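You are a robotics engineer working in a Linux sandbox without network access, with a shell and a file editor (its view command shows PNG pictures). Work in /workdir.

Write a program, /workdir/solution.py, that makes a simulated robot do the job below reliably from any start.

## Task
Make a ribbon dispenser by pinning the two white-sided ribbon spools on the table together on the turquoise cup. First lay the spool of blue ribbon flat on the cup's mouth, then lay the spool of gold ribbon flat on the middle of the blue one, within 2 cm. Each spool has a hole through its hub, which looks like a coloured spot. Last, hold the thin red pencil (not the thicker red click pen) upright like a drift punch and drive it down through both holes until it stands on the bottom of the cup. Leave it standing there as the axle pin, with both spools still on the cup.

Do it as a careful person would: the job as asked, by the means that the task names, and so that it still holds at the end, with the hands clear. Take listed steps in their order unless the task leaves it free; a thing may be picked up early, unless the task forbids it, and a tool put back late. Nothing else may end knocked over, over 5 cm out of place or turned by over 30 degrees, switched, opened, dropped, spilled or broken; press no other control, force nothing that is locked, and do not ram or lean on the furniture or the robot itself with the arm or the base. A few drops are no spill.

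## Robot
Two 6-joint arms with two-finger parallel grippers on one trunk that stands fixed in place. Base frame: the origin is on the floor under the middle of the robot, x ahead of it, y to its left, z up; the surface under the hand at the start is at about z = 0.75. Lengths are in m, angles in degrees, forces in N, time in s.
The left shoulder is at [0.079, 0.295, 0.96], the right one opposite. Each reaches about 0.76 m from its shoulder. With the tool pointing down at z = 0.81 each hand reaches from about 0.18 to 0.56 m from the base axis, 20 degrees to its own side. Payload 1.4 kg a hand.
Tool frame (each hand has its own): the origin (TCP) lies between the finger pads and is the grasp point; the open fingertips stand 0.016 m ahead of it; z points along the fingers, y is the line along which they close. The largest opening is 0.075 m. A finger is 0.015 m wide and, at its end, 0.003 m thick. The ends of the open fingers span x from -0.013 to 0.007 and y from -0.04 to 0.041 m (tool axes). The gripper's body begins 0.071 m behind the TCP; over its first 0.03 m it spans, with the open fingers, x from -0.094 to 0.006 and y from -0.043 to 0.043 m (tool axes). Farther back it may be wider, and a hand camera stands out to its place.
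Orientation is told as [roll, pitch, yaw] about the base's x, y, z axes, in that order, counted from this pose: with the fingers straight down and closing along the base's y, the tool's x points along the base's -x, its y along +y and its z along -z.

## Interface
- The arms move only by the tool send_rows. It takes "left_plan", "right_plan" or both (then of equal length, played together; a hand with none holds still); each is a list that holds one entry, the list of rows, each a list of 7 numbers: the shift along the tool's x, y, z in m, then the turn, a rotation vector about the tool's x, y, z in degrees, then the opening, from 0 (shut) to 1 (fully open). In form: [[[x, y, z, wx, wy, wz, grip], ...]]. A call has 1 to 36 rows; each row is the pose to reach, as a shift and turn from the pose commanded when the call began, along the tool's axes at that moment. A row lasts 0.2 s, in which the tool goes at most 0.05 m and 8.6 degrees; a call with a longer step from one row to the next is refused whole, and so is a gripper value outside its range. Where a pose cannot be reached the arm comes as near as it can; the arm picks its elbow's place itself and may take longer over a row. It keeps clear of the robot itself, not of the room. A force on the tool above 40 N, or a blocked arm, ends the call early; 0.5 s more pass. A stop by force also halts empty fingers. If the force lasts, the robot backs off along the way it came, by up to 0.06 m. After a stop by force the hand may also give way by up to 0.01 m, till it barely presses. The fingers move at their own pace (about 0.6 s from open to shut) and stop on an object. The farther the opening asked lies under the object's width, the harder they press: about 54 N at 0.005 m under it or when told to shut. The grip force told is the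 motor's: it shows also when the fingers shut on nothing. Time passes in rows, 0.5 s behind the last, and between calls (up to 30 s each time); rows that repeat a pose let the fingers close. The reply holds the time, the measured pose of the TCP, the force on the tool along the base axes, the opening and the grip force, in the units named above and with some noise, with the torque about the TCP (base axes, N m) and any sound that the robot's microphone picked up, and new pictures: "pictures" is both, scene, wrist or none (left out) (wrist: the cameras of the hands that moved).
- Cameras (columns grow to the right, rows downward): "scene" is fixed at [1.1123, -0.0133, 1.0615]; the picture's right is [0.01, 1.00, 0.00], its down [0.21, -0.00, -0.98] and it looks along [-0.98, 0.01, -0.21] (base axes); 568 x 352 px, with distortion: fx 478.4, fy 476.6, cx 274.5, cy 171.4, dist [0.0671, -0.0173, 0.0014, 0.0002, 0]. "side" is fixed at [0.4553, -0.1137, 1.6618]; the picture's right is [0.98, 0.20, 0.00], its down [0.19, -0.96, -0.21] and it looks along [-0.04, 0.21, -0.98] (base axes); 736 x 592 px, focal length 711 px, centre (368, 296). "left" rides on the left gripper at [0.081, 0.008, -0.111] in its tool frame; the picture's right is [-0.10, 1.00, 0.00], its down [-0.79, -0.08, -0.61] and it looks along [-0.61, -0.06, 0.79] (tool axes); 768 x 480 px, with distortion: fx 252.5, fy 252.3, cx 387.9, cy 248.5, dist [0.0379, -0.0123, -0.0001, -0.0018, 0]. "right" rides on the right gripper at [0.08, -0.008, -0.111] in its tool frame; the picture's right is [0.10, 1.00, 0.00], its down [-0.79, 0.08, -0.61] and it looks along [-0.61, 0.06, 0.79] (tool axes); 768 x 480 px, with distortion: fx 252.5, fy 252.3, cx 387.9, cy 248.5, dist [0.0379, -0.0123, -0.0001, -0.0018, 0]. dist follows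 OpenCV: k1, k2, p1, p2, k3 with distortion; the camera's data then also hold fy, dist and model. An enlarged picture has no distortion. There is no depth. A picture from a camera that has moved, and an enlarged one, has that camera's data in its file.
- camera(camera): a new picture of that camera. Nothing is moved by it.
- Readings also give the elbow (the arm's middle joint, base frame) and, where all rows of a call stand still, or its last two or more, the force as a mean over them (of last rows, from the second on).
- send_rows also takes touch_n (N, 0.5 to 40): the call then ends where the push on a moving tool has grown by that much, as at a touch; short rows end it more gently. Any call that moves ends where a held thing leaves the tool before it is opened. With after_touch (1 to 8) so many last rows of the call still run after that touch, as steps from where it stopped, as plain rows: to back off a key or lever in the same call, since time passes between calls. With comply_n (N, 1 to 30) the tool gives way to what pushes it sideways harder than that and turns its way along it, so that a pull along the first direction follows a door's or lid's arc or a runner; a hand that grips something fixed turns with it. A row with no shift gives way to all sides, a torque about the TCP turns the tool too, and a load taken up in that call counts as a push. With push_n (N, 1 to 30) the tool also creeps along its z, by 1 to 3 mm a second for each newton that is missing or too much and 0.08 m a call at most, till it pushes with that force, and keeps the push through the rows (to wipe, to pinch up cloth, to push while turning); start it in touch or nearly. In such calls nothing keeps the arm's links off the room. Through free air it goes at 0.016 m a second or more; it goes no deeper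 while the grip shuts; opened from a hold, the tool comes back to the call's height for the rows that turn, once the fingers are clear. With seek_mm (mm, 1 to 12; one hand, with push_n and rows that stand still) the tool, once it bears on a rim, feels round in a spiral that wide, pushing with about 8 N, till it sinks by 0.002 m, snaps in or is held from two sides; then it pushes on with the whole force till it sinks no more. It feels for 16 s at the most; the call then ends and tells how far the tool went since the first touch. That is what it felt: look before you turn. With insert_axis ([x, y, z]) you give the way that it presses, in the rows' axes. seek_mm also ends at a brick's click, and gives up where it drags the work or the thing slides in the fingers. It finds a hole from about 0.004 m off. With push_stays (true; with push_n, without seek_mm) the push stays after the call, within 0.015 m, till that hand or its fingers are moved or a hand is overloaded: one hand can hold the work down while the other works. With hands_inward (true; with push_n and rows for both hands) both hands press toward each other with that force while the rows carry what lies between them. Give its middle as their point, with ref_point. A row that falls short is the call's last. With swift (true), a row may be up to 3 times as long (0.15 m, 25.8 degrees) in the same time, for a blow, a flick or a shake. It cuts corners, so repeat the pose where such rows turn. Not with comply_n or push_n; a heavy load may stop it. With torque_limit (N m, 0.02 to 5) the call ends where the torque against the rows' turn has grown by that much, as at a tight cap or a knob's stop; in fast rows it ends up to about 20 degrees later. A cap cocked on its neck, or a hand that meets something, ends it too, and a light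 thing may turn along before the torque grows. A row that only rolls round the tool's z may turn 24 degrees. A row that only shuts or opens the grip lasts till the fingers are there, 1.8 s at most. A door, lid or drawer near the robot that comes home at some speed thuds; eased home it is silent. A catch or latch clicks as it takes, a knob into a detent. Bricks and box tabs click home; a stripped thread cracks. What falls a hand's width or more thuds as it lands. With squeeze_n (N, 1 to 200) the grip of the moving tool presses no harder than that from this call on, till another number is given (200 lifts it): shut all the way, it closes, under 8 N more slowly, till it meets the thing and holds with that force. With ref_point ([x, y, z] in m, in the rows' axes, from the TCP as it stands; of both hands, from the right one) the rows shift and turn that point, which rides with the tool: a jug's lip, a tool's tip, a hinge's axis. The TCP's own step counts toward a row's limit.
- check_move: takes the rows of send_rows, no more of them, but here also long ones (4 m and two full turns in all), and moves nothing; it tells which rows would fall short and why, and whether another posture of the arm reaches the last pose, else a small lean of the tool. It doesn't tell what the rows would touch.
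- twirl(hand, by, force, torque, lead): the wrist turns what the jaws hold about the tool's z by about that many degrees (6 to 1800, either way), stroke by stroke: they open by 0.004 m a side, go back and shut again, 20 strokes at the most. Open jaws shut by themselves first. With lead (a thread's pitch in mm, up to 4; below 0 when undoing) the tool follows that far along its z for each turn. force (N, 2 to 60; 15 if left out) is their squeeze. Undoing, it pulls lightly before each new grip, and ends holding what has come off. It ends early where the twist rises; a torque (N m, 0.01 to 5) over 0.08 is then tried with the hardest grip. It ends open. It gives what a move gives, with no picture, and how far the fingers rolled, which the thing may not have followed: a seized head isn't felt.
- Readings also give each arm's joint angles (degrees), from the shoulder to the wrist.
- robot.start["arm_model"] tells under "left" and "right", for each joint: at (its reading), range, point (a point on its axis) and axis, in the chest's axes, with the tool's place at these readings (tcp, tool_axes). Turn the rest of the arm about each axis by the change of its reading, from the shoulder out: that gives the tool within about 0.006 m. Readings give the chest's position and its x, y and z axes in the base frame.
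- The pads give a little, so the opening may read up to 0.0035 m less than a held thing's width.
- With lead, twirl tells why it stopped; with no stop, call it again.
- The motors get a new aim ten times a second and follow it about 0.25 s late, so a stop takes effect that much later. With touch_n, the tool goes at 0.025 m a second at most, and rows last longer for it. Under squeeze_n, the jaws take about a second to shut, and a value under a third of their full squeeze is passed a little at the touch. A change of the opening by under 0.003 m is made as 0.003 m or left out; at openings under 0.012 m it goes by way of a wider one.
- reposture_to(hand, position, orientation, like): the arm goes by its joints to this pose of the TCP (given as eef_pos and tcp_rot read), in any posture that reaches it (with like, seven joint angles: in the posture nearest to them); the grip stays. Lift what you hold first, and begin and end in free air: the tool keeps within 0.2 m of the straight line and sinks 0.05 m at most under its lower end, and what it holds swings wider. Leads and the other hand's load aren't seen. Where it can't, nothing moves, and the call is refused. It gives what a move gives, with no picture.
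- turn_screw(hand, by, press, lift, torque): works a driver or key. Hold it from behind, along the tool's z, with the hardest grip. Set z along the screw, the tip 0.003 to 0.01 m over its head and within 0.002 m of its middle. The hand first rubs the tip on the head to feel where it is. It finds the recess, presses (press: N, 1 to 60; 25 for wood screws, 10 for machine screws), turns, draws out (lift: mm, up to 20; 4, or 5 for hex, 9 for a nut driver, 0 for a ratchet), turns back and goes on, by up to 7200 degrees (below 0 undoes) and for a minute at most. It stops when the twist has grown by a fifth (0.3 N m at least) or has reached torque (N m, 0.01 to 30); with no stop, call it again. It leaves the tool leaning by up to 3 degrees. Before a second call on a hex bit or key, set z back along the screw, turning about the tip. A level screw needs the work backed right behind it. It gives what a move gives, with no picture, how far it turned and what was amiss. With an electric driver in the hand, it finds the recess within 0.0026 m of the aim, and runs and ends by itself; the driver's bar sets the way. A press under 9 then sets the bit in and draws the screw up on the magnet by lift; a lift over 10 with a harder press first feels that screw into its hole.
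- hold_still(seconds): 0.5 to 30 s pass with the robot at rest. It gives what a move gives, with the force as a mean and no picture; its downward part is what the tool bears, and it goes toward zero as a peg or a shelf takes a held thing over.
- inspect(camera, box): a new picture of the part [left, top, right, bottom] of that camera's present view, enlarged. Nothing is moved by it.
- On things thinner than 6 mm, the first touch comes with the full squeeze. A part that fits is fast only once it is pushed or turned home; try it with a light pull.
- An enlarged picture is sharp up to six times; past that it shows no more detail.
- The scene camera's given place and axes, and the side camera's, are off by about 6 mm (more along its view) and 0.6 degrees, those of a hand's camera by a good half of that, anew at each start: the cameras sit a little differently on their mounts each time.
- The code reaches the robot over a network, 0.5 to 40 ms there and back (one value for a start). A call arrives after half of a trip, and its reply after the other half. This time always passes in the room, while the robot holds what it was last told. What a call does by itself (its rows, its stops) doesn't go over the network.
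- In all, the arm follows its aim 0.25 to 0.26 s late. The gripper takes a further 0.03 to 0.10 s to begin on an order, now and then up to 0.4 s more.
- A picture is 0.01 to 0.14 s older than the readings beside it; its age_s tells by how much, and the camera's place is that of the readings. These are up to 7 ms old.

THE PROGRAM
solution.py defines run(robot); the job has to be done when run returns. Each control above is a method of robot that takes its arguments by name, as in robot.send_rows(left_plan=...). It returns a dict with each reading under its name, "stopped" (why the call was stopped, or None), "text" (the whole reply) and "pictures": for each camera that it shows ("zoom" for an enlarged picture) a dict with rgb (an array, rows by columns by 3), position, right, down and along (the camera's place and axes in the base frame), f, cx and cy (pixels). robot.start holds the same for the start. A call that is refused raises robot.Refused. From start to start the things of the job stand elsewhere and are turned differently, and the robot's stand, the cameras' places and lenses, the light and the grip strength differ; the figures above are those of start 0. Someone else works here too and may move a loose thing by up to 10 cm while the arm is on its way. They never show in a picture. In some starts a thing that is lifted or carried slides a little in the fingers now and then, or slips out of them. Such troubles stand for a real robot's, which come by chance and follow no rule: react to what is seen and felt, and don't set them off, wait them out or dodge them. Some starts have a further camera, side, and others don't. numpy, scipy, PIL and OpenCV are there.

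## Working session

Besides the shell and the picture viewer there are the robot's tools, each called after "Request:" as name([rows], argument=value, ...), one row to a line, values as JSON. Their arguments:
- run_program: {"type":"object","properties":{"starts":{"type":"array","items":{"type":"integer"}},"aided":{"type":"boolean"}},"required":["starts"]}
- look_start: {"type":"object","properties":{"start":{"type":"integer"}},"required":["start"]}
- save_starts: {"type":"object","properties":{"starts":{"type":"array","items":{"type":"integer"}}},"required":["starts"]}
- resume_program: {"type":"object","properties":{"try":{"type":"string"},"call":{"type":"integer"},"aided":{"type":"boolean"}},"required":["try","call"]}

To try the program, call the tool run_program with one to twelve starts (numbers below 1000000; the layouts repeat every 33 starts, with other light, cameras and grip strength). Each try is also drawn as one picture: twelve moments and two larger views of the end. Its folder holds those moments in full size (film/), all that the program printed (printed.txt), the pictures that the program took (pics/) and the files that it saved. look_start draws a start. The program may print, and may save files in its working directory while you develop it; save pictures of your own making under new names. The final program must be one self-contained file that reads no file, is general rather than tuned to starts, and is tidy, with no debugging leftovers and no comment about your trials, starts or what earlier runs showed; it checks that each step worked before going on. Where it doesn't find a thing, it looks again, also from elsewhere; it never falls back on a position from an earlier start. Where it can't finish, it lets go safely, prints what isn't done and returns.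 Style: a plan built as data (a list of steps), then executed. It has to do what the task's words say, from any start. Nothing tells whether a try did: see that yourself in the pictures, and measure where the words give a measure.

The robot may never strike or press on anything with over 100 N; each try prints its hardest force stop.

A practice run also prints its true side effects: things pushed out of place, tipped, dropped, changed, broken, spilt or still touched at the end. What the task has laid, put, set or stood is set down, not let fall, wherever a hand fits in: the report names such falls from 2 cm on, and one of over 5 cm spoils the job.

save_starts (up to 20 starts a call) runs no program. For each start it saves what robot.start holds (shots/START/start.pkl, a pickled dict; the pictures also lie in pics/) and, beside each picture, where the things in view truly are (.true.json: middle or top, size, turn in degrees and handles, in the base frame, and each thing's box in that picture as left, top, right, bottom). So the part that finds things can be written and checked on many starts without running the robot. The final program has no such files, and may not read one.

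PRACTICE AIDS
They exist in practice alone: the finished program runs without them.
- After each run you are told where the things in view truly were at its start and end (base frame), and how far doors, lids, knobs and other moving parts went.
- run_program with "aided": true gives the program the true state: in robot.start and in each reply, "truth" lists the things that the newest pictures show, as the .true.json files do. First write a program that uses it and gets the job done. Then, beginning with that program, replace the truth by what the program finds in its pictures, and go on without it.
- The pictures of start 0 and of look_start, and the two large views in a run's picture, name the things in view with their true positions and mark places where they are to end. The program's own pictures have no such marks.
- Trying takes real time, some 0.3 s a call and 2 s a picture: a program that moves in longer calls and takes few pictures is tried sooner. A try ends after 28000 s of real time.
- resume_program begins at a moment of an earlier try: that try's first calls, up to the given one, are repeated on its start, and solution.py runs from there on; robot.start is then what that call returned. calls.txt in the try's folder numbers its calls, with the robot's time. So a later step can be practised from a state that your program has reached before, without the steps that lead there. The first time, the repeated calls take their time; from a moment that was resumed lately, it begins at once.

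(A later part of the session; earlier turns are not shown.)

Request:
run_program(starts=[20,21,22,23,24,25])

```text
start 20: the program ran to its end; ended at 269 s after 181 calls; force stops 0; side effects: none; picture: runs/026_start20/film.png
truly, at the start (base frame, m): blue ribbon spool middle [0.373, 0.151, 0.768], turned 162.0 degrees; brush water cup middle [0.583, 0.047, 0.799], turned 169.0 degrees; gold ribbon spool middle [0.609, 0.183, 0.768], turned -59.0 degrees; pencil middle [0.501, -0.07, 0.76], turned -90.0 degrees; water cup top [0.583, 0.047, 0.76], turned 169.0 degrees; purple tasselled tag middle [0.46, 0.355, 0.832], turned -90.0 degrees; lilac vellum scrap middle [0.386, 0.343, 0.756], its own corners [[0.365, 0.363, 0.756], [0.379, 0.334, 0.756], [0.405, 0.317, 0.756], [0.394, 0.357, 0.756]], 100% lying open; pocket album page middle [0.461, 0.35, 0.807], turned to 0.0 degrees (shut 0.0, open 120.0); teal album cover middle [0.43, 0.392, 0.818], turned to -0.0 degrees (shut 0.0, open 150.0); winter mini album middle [0.466, 0.383, 0.821], turned -90.0 degrees; blue album back cover middle [0.507, 0.318, 0.814], turned to 0.0 degrees (shut 0.0, open 120.0); pale blue album page middle [0.494, 0.347, 0.813], turned to 0.0 degrees (shut 0.0, open 120.0); thick yarn strands middle [0.511, 0.395, 0.848], turned to -0.0 degrees (shut 0.0, open 170.0); silver yarn wrap middle [0.53, 0.389, 0.86], turned to 0.0 degrees (shut 0.0, open 170.0); round album tag middle [0.456, 0.429, 0.802], turned to 0.0 degrees (shut 0.0, open 150.0); long yarn tassel middle [0.531, 0.383, 0.83], turned to -0.0 degrees (shut 0.0, open 190.0)
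truly, at the end (base frame, m): blue ribbon spool middle [0.584, 0.046, 0.853], turned -158.0 degrees; brush water cup middle [0.583, 0.047, 0.799], turned 169.0 degrees; gold ribbon spool middle [0.584, 0.045, 0.877], turned -79.0 degrees; pencil middle [0.59, 0.043, 0.846], turned 151.0 degrees; water cup top [0.583, 0.047, 0.76], turned 169.0 degrees; teal album cover middle [0.43, 0.392, 0.818], turned to -0.0 degrees (shut 0.0, open 150.0); purple tasselled tag middle [0.46, 0.355, 0.832], turned -90.0 degrees; winter mini album middle [0.466, 0.383, 0.821], turned -90.0 degrees; pocket album page middle [0.461, 0.35, 0.807], turned to 0.0 degrees (shut 0.0, open 120.0); thick yarn strands middle [0.511, 0.395, 0.848], turned to -0.0 degrees (shut 0.0, open 170.0); silver yarn wrap middle [0.53, 0.389, 0.86], turned to 0.0 degrees (shut 0.0, open 170.0); pale blue album page middle [0.494, 0.347, 0.813], turned to 0.0 degrees (shut 0.0, open 120.0); round album tag middle [0.456, 0.429, 0.802], turned to 0.0 degrees (shut 0.0, open 150.0); upper yarn knot middle [0.54, 0.406, 0.86], turned to 0.0 degrees (shut 0.0, open 190.0); blue album back cover middle [0.507, 0.318, 0.814], turned to 0.0 degrees (shut 0.0, open 120.0); lilac vellum scrap middle [0.386, 0.343, 0.756], its own corners [[0.365, 0.363, 0.756], [0.379, 0.334, 0.756], [0.405, 0.317, 0.756], [0.394, 0.357, 0.756]], 100% lying open
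truly, parts that move: pocket album page turns from 0 (shut) to 120 (open) degrees: 0 at the start, 0 to 0 on the way, 0 at the end; teal album cover turns from 0 (shut) to 150 (open) degrees: -0 at the start, -0 to -0 on the way, -0 at the end; blue album back cover turns from 0 (shut) to 120 (open) degrees: 0 at the start, 0 to 0 on the way, 0 at the end; pale blue album page turns from 0 (shut) to 120 (open) degrees: 0 at the start, 0 to 0 on the way, 0 at the end; thick yarn strands turns from 0 (shut) to 170 (open) degrees: -0 at the start, -0 to -0 on the way, -0 at the end; silver yarn wrap turns from 0 (shut) to 170 (open) degrees: 0 at the start, 0 to 0 on the way, 0 at the end; round album tag turns from 0 (shut) to 150 (open) degrees: 0 at the start, 0 to 0 on the way, 0 at the end; long yarn tassel turns from 0 (shut) to 190 (open) degrees: -0 at the start, -0 to -0 on the way, -0 at the end
things about the blue are not as they were

start 21: the program ran to its end; ended at 264 s after 175 calls; force stops 0; side effects: none; picture: runs/026_start21/film.png
truly, at the start (base frame, m): blue ribbon spool middle [0.35, 0.056, 0.768], turned 59.0 degrees; brush water cup middle [0.5, 0.0, 0.799], turned -90.0 degrees; gold ribbon spool middle [0.575, 0.134, 0.768], turned 131.0 degrees; pencil middle [0.501, -0.12, 0.76], turned -90.0 degrees; water cup top [0.5, 0.0, 0.76], turned -90.0 degrees; purple tasselled tag middle [0.46, 0.305, 0.832], turned -90.0 degrees; lilac vellum scrap middle [0.386, 0.293, 0.756], its own corners [[0.365, 0.313, 0.756], [0.379, 0.284, 0.756], [0.405, 0.267, 0.756], [0.394, 0.307, 0.756]], 100% lying open; pocket album page middle [0.461, 0.3, 0.807], turned to 0.0 degrees (shut 0.0, open 120.0); blue album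 back cover middle [0.507, 0.268, 0.814], turned to 0.0 degrees (shut 0.0, open 120.0); winter mini album middle [0.466, 0.333, 0.821], turned -90.0 degrees; teal album cover middle [0.43, 0.342, 0.818], turned to -0.0 degrees (shut 0.0, open 150.0); pale blue album page middle [0.494, 0.297, 0.813], turned to 0.0 degrees (shut 0.0, open 120.0); thick yarn strands middle [0.511, 0.345, 0.848], turned to -0.0 degrees (shut 0.0, open 170.0); silver yarn wrap middle [0.53, 0.339, 0.86], turned to 0.0 degrees (shut 0.0, open 170.0); long yarn tassel middle [0.531, 0.333, 0.83], turned to -0.0 degrees (shut 0.0, open 190.0); round album tag middle [0.456, 0.379, 0.802], turned to 0.0 degrees (shut 0.0, open 150.0)
truly, at the end (base frame, m): blue ribbon spool middle [0.5, -0.002, 0.853], turned 19.0 degrees; brush water cup middle [0.5, 0.0, 0.799], turned -90.0 degrees; gold ribbon spool middle [0.5, -0.002, 0.877], turned 82.0 degrees; pencil middle [0.497, -0.003, 0.846], turned 0.0 degrees; water cup top [0.5, 0.0, 0.76], turned -90.0 degrees; teal album cover middle [0.43, 0.342, 0.818], turned to -0.0 degrees (shut 0.0, open 150.0); purple tasselled tag middle [0.46, 0.305, 0.832], turned -90.0 degrees; winter mini album middle [0.466, 0.333, 0.821], turned -90.0 degrees; thick yarn strands middle [0.511, 0.345, 0.848], turned to -0.0 degrees (shut 0.0, open 170.0); round album tag middle [0.456, 0.379, 0.802], turned to 0.0 degrees (shut 0.0, open 150.0); pocket album page middle [0.461, 0.3, 0.807], turned to 0.0 degrees (shut 0.0, open 120.0); silver yarn wrap middle [0.53, 0.339, 0.86], turned to 0.0 degrees (shut 0.0, open 170.0); upper yarn knot middle [0.54, 0.356, 0.86], turned to 0.0 degrees (shut 0.0, open 190.0); pale blue album page middle [0.494, 0.297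, 0.813], turned to 0.0 degrees (shut 0.0, open 120.0); lilac vellum scrap middle [0.386, 0.293, 0.756], its own corners [[0.365, 0.313, 0.756], [0.379, 0.284, 0.756], [0.405, 0.267, 0.756], [0.394, 0.307, 0.756]], 100% lying open; long yarn tassel middle [0.531, 0.333, 0.83], turned to -0.0 degrees (shut 0.0, open 190.0)
truly, parts that move: pocket album page turns from 0 (shut) to 120 (open) degrees: 0 at the start, 0 to 0 on the way, 0 at the end; blue album back cover turns from 0 (shut) to 120 (open) degrees: 0 at the start, 0 to 0 on the way, 0 at the end; teal album cover turns from 0 (shut) to 150 (open) degrees: -0 at the start, -0 to -0 on the way, -0 at the end; pale blue album page turns from 0 (shut) to 120 (open) degrees: 0 at the start, 0 to 0 on the way, 0 at the end; thick yarn strands turns from 0 (shut) to 170 (open) degrees: -0 at the start, -0 to -0 on the way, -0 at the end; silver yarn wrap turns from 0 (shut) to 170 (open) degrees: 0 at the start, 0 to 0 on the way, 0 at the end; long yarn tassel turns from 0 (shut) to 190 (open) degrees: -0 at the start, -0 to -0 on the way, -0 at the end; round album tag turns from 0 (shut) to 150 (open) degrees: 0 at the start, 0 to 0 on the way, 0 at the end
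looking again for: pencil

start 22: the program ran to its end; ended at 304 s after 189 calls; force stops 0; side effects: none; picture: runs/026_start22/film.png
truly, at the start (base frame, m): blue ribbon spool middle [0.422, 0.1, 0.768], turned -145.0 degrees; brush water cup middle [0.494, -0.025, 0.799], turned -89.0 degrees; gold ribbon spool middle [0.643, 0.034, 0.768], turned 10.0 degrees; pencil middle [0.501, -0.17, 0.76], turned -90.0 degrees; water cup top [0.494, -0.025, 0.76], turned -89.0 degrees; purple tasselled tag middle [0.46, 0.255, 0.832], turned -90.0 degrees; teal album cover middle [0.429, 0.292, 0.818], turned to -0.0 degrees (shut 0.0, open 150.0); pocket album page middle [0.461, 0.25, 0.807], turned to 0.0 degrees (shut 0.0, open 120.0); winter mini album middle [0.466, 0.283, 0.821], turned -90.0 degrees; lilac vellum scrap middle [0.386, 0.243, 0.756], its own corners [[0.365, 0.263, 0.756], [0.379, 0.234, 0.756], [0.405, 0.217, 0.756], [0.394, 0.257, 0.756]], 100% lying open; blue album back cover middle [0.507, 0.218, 0.814], turned to 0.0 degrees (shut 0.0, open 120.0); pale blue album page middle [0.494, 0.247, 0.813], turned to 0.0 degrees (shut 0.0, open 120.0); thick yarn strands middle [0.511, 0.295, 0.848], turned to -0.0 degrees (shut 0.0, open 170.0); silver yarn wrap middle [0.53, 0.289, 0.86], turned to 0.0 degrees (shut 0.0, open 170.0); round album tag middle [0.456, 0.329, 0.802], turned to 0.0 degrees (shut 0.0, open 150.0); long yarn tassel middle [0.531, 0.283, 0.83], turned to -0.0 degrees (shut 0.0, open 190.0)
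truly, at the end (base frame, m): blue ribbon spool middle [0.494, -0.025, 0.853], turned -159.0 degrees; brush water cup middle [0.494, -0.025, 0.799], turned -89.0 degrees; gold ribbon spool middle [0.493, -0.026, 0.877], turned -11.0 degrees; pencil middle [0.491, -0.03, 0.846], turned 49.0 degrees; water cup top [0.494, -0.025, 0.76], turned -89.0 degrees; teal album cover middle [0.429, 0.292, 0.818], turned to -0.0 degrees (shut 0.0, open 150.0); winter mini album middle [0.466, 0.283, 0.821], turned -90.0 degrees; round album tag middle [0.456, 0.329, 0.802], turned to 0.0 degrees (shut 0.0, open 150.0); thick yarn strands middle [0.511, 0.295, 0.848], turned to -0.0 degrees (shut 0.0, open 170.0); purple tasselled tag middle [0.46, 0.255, 0.832], turned -90.0 degrees; silver yarn wrap middle [0.53, 0.289, 0.86], turned to 0.0 degrees (shut 0.0, open 170.0); upper yarn knot middle [0.54, 0.306, 0.86], turned to 0.0 degrees (shut 0.0, open 190.0); pocket album page middle [0.461, 0.25, 0.807], turned to 0.0 degrees (shut 0.0, open 120.0); wide lace tail middle [0.427, 0.384, 0.765], its own corners [[0.44, 0.345, 0.775], [0.379, 0.402, 0.754], [0.419, 0.43, 0.75], [0.465, 0.359, 0.775]], 88% lying open; pale blue album page middle [0.494, 0.247, 0.813], turned to 0.0 degrees (shut 0.0, open 120.0); long yarn tassel middle [0.531, 0.283, 0.83], turned to -0.0 degrees (shut 0.0, open 190.0)
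truly, parts that move: teal album cover turns from 0 (shut) to 150 (open) degrees: -0 at the start, -0 to -0 on the way, -0 at the end; pocket album page turns from 0 (shut) to 120 (open) degrees: 0 at the start, 0 to 0 on the way, 0 at the end; blue album back cover turns from 0 (shut) to 120 (open) degrees: 0 at the start, 0 to 0 on the way, 0 at the end; pale blue album page turns from 0 (shut) to 120 (open) degrees: 0 at the start, 0 to 0 on the way, 0 at the end; thick yarn strands turns from 0 (shut) to 170 (open) degrees: -0 at the start, -0 to -0 on the way, -0 at the end; silver yarn wrap turns from 0 (shut) to 170 (open) degrees: 0 at the start, 0 to 0 on the way, 0 at the end; round album tag turns from 0 (shut) to 150 (open) degrees: 0 at the start, 0 to 0 on the way, 0 at the end; long yarn tassel turns from 0 (shut) to 190 (open) degrees: -0 at the start, -0 to -0 on the way, -0 at the end
looking again for: blue

start 23: the program ran to its end; ended at 305 s after 206 calls; force stops 0; side effects: none; picture: runs/026_start23/film.png
truly, at the start (base frame, m): blue ribbon spool middle [0.422, 0.12, 0.768], turned 17.0 degrees; brush water cup middle [0.541, -0.038, 0.799], turned 35.0 degrees; gold ribbon spool middle [0.638, 0.133, 0.768], turned -25.0 degrees; pencil middle [0.451, -0.12, 0.76], turned -90.0 degrees; water cup top [0.541, -0.038, 0.76], turned 35.0 degrees; purple tasselled tag middle [0.41, 0.305, 0.832], turned -90.0 degrees; blue album back cover middle [0.457, 0.268, 0.814], turned to 0.0 degrees (shut 0.0, open 120.0); pocket album page middle [0.411, 0.3, 0.807], turned to 0.0 degrees (shut 0.0, open 120.0); winter mini album middle [0.416, 0.333, 0.821], turned -90.0 degrees; pale blue album page middle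 [0.444, 0.297, 0.813], turned to 0.0 degrees (shut 0.0, open 120.0); teal album cover middle [0.38, 0.342, 0.818], turned to -0.0 degrees (shut 0.0, open 150.0); thick yarn strands middle [0.461, 0.345, 0.848], turned to -0.0 degrees (shut 0.0, open 170.0); silver yarn wrap middle [0.48, 0.339, 0.86], turned to 0.0 degrees (shut 0.0, open 170.0); lilac vellum scrap middle [0.336, 0.293, 0.756], its own corners [[0.315, 0.313, 0.756], [0.329, 0.284, 0.756], [0.355, 0.267, 0.756], [0.344, 0.307, 0.756]], 100% lying open; long yarn tassel middle [0.481, 0.333, 0.83], turned to -0.0 degrees (shut 0.0, open 190.0); upper yarn knot middle [0.49, 0.356, 0.86], turned to 0.0 degrees (shut 0.0, open 190.0)
truly, at the end (base frame, m): blue ribbon spool middle [0.543, -0.039, 0.853], turned -27.0 degrees; brush water cup middle [0.541, -0.038, 0.799], turned 35.0 degrees; gold ribbon spool middle [0.542, -0.039, 0.877], turned -64.0 degrees; pencil middle [0.548, -0.036, 0.846], turned -154.0 degrees; water cup top [0.541, -0.038, 0.76], turned 35.0 degrees; teal album cover middle [0.38, 0.342, 0.818], turned to -0.0 degrees (shut 0.0, open 150.0); thick yarn strands middle [0.461, 0.345, 0.848], turned to -0.0 degrees (shut 0.0, open 170.0); silver yarn wrap middle [0.48, 0.339, 0.86], turned to 0.0 degrees (shut 0.0, open 170.0); purple tasselled tag middle [0.41, 0.305, 0.832], turned -90.0 degrees; upper yarn knot middle [0.49, 0.356, 0.86], turned to 0.0 degrees (shut 0.0, open 190.0); winter mini album middle [0.416, 0.333, 0.821], turned -90.0 degrees; round album tag middle [0.406, 0.379, 0.802], turned to 0.0 degrees (shut 0.0, open 150.0); pocket album page middle [0.411, 0.3, 0.807], turned to 0.0 degrees (shut 0.0, open 120.0); long yarn tassel middle [0.481, 0.333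, 0.83], turned to -0.0 degrees (shut 0.0, open 190.0); pale blue album page middle [0.444, 0.297, 0.813], turned to 0.0 degrees (shut 0.0, open 120.0); sheer ribbon end middle [0.509, 0.366, 0.835], its own corners [[0.508, 0.364, 0.856], [0.52, 0.371, 0.818], [0.509, 0.367, 0.815], [0.498, 0.362, 0.852]], 20% lying open
truly, parts that move: blue album back cover turns from 0 (shut) to 120 (open) degrees: 0 at the start, 0 to 0 on the way, 0 at the end; pocket album page turns from 0 (shut) to 120 (open) degrees: 0 at the start, 0 to 0 on the way, 0 at the end; pale blue album page turns from 0 (shut) to 120 (open) degrees: 0 at the start, 0 to 0 on the way, 0 at the end; teal album cover turns from 0 (shut) to 150 (open) degrees: -0 at the start, -0 to -0 on the way, -0 at the end; thick yarn strands turns from 0 (shut) to 170 (open) degrees: -0 at the start, -0 to -0 on the way, -0 at the end; silver yarn wrap turns from 0 (shut) to 170 (open) degrees: 0 at the start, 0 to 0 on the way, 0 at the end; long yarn tassel turns from 0 (shut) to 190 (open) degrees: -0 at the start, -0 to -0 on the way, -0 at the end; upper yarn knot turns from 0 (shut) to 190 (open) degrees: 0 at the start, 0 to 0 on the way, 0 at the end
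things about the blue are not as they were

start 24: the program ran to its end; ended at 261 s after 179 calls; force stops 0; side effects: none; picture: runs/026_start24/film.png
truly, at the start (base frame, m): blue ribbon spool middle [0.403, 0.182, 0.768], turned -55.0 degrees; brush water cup middle [0.475, 0.022, 0.799], turned 116.0 degrees; gold ribbon spool middle [0.605, 0.154, 0.768], turned 69.0 degrees; pencil middle [0.551, -0.12, 0.76], turned -90.0 degrees; water cup top [0.475, 0.022, 0.76], turned 116.0 degrees; purple tasselled tag middle [0.51, 0.305, 0.832], turned -90.0 degrees; lilac vellum scrap middle [0.436, 0.293, 0.756], its own corners [[0.415, 0.313, 0.756], [0.429, 0.284, 0.756], [0.455, 0.267, 0.756], [0.444, 0.307, 0.756]], 100% lying open; teal album cover middle [0.48, 0.342, 0.818], turned to -0.0 degrees (shut 0.0, open 150.0); pocket album page middle [0.511, 0.3, 0.807], turned to 0.0 degrees (shut 0.0, open 120.0); winter mini album middle [0.516, 0.333, 0.821], turned -90.0 degrees; blue album back cover middle [0.557, 0.268, 0.814], turned to 0.0 degrees (shut 0.0, open 120.0); pale blue album page middle [0.544, 0.297, 0.813], turned to 0.0 degrees (shut 0.0, open 120.0); thick yarn strands middle [0.561, 0.345, 0.848], turned to -0.0 degrees (shut 0.0, open 170.0); silver yarn wrap middle [0.58, 0.339, 0.86], turned to 0.0 degrees (shut 0.0, open 170.0); round album tag middle [0.506, 0.379, 0.802], turned to 0.0 degrees (shut 0.0, open 150.0); long yarn tassel middle [0.581, 0.333, 0.83], turned to -0.0 degrees (shut 0.0, open 190.0)
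truly, at the end (base frame, m): blue ribbon spool middle [0.474, 0.022, 0.853], turned -126.0 degrees; brush water cup middle [0.475, 0.022, 0.799], turned 116.0 degrees; gold ribbon spool middle [0.472, 0.023, 0.877], turned 20.0 degrees; pencil middle [0.471, 0.018, 0.846], turned 56.0 degrees; water cup top [0.475, 0.022, 0.76], turned 116.0 degrees; teal album cover middle [0.48, 0.342, 0.818], turned to -0.0 degrees (shut 0.0, open 150.0); winter mini album middle [0.516, 0.333, 0.821], turned -90.0 degrees; purple tasselled tag middle [0.51, 0.305, 0.832], turned -90.0 degrees; round album tag middle [0.506, 0.379, 0.802], turned to 0.0 degrees (shut 0.0, open 150.0); pocket album page middle [0.511, 0.3, 0.807], turned to 0.0 degrees (shut 0.0, open 120.0); thick yarn strands middle [0.561, 0.345, 0.848], turned to -0.0 degrees (shut 0.0, open 170.0); lilac vellum scrap middle [0.436, 0.293, 0.756], its own corners [[0.415, 0.313, 0.756], [0.429, 0.284, 0.756], [0.455, 0.267, 0.756], [0.444, 0.307, 0.756]], 100% lying open; silver yarn wrap middle [0.58, 0.339, 0.86], turned to 0.0 degrees (shut 0.0, open 170.0); wide lace tail middle [0.477, 0.434, 0.765], its own corners [[0.49, 0.395, 0.775], [0.429, 0.452, 0.754], [0.469, 0.48, 0.75], [0.515, 0.409, 0.775]], 88% lying open; pale blue album page middle [0.544, 0.297, 0.813], turned to 0.0 degrees (shut 0.0, open 120.0); upper yarn knot middle [0.59, 0.356, 0.86], turned to 0.0 degrees (shut 0.0, open 190.0)
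truly, parts that move: teal album cover turns from 0 (shut) to 150 (open) degrees: -0 at the start, -0 to -0 on the way, -0 at the end; pocket album page turns from 0 (shut) to 120 (open) degrees: 0 at the start, 0 to 0 on the way, 0 at the end; blue album back cover turns from 0 (shut) to 120 (open) degrees: 0 at the start, 0 to 0 on the way, 0 at the end; pale blue album page turns from 0 (shut) to 120 (open) degrees: 0 at the start, 0 to 0 on the way, 0 at the end; thick yarn strands turns from 0 (shut) to 170 (open) degrees: -0 at the start, -0 to -0 on the way, -0 at the end; silver yarn wrap turns from 0 (shut) to 170 (open) degrees: 0 at the start, 0 to 0 on the way, 0 at the end; round album tag turns from 0 (shut) to 150 (open) degrees: 0 at the start, 0 to 0 on the way, 0 at the end; long yarn tassel turns from 0 (shut) to 190 (open) degrees: -0 at the start, -0 to -0 on the way, -0 at the end

start 25: the program ran to its end; ended at 376 s after 232 calls; force stops 0; side effects: none; picture: runs/026_start25/film.png
truly, at the start (base frame, m): blue ribbon spool middle [0.39, 0.107, 0.768], turned 89.0 degrees; brush water cup middle [0.446, 0.001, 0.799], turned 98.0 degrees; gold ribbon spool middle [0.559, 0.131, 0.768], turned 74.0 degrees; pencil middle [0.501, -0.17, 0.76], turned -90.0 degrees; water cup top [0.446, 0.001, 0.76], turned 98.0 degrees; purple tasselled tag middle [0.46, 0.255, 0.832], turned -90.0 degrees; lilac vellum scrap middle [0.386, 0.243, 0.756], its own corners [[0.365, 0.263, 0.756], [0.379, 0.234, 0.756], [0.405, 0.217, 0.756], [0.394, 0.257, 0.756]], 100% lying open; pocket album page middle [0.461, 0.25, 0.807], turned to 0.0 degrees (shut 0.0, open 120.0); teal album cover middle [0.429, 0.292, 0.818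], turned to -0.0 degrees (shut 0.0, open 150.0); winter mini album middle [0.466, 0.283, 0.821], turned -90.0 degrees; blue album back cover middle [0.507, 0.218, 0.814], turned to 0.0 degrees (shut 0.0, open 120.0); pale blue album page middle [0.494, 0.247, 0.813], turned to 0.0 degrees (shut 0.0, open 120.0); thick yarn strands middle [0.511, 0.295, 0.848], turned to -0.0 degrees (shut 0.0, open 170.0); silver yarn wrap middle [0.53, 0.289, 0.86], turned to 0.0 degrees (shut 0.0, open 170.0); round album tag middle [0.456, 0.329, 0.802], turned to 0.0 degrees (shut 0.0, open 150.0); long yarn tassel middle [0.531, 0.283, 0.83], turned to -0.0 degrees (shut 0.0, open 190.0)
truly, at the end (base frame, m): blue ribbon spool middle [0.447, -0.001, 0.853], turned 99.0 degrees; brush water cup middle [0.446, 0.001, 0.799], turned 98.0 degrees; gold ribbon spool middle [0.448, -0.001, 0.877], turned 22.0 degrees; pencil middle [0.446, -0.005, 0.846], turned 51.0 degrees; water cup top [0.446, 0.001, 0.76], turned 98.0 degrees; teal album cover middle [0.429, 0.292, 0.818], turned to -0.0 degrees (shut 0.0, open 150.0); round album tag middle [0.456, 0.329, 0.802], turned to 0.0 degrees (shut 0.0, open 150.0); winter mini album middle [0.466, 0.283, 0.821], turned -90.0 degrees; thick yarn strands middle [0.511, 0.295, 0.848], turned to -0.0 degrees (shut 0.0, open 170.0); purple tasselled tag middle [0.46, 0.255, 0.832], turned -90.0 degrees; silver yarn wrap middle [0.53, 0.289, 0.86], turned to 0.0 degrees (shut 0.0, open 170.0); upper yarn knot middle [0.54, 0.306, 0.86], turned to 0.0 degrees (shut 0.0, open 190.0); pocket album page middle [0.461, 0.25, 0.807], turned to 0.0 degrees (shut 0.0, open 120.0); wide lace tail middle [0.427, 0.384, 0.765], its own corners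 [[0.44, 0.345, 0.775], [0.379, 0.402, 0.754], [0.419, 0.43, 0.75], [0.465, 0.359, 0.775]], 88% lying open; long yarn tassel middle [0.531, 0.283, 0.83], turned to -0.0 degrees (shut 0.0, open 190.0); pale blue album page middle [0.494, 0.247, 0.813], turned to 0.0 degrees (shut 0.0, open 120.0)
truly, parts that move: pocket album page turns from 0 (shut) to 120 (open) degrees: 0 at the start, 0 to 0 on the way, 0 at the end; teal album cover turns from 0 (shut) to 150 (open) degrees: -0 at the start, -0 to -0 on the way, -0 at the end; blue album back cover turns from 0 (shut) to 120 (open) degrees: 0 at the start, 0 to 0 on the way, 0 at the end; pale blue album page turns from 0 (shut) to 120 (open) degrees: 0 at the start, 0 to 0 on the way, 0 at the end; thick yarn strands turns from 0 (shut) to 170 (open) degrees: -0 at the start, -0 to -0 on the way, -0 at the end; silver yarn wrap turns from 0 (shut) to 170 (open) degrees: 0 at the start, 0 to 0 on the way, 0 at the end; round album tag turns from 0 (shut) to 150 (open) degrees: 0 at the start, 0 to 0 on the way, 0 at the end; long yarn tassel turns from 0 (shut) to 190 (open) degrees: -0 at the start, -0 to -0 on the way, -0 at the end
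things about the gold are not as they were
```

```bash
cd /workdir && md5sum solution.py dev/final_v1.py && wc -l solution.py && ls runs | tail -20
```

```text
89797cbc8ac378fdaa48358f6fc88cce  solution.py
89797cbc8ac378fdaa48358f6fc88cce  dev/final_v1.py
1799 solution.py
022_start52
022_start73
022_start77
023_start68
023_start70
023_start71
023_start72
023_start74
023_start75
024_start67
025_start68
025_start70
025_start74
025_start75
026_start20
026_start21
026_start22
026_start23
026_start24
026_start25
```

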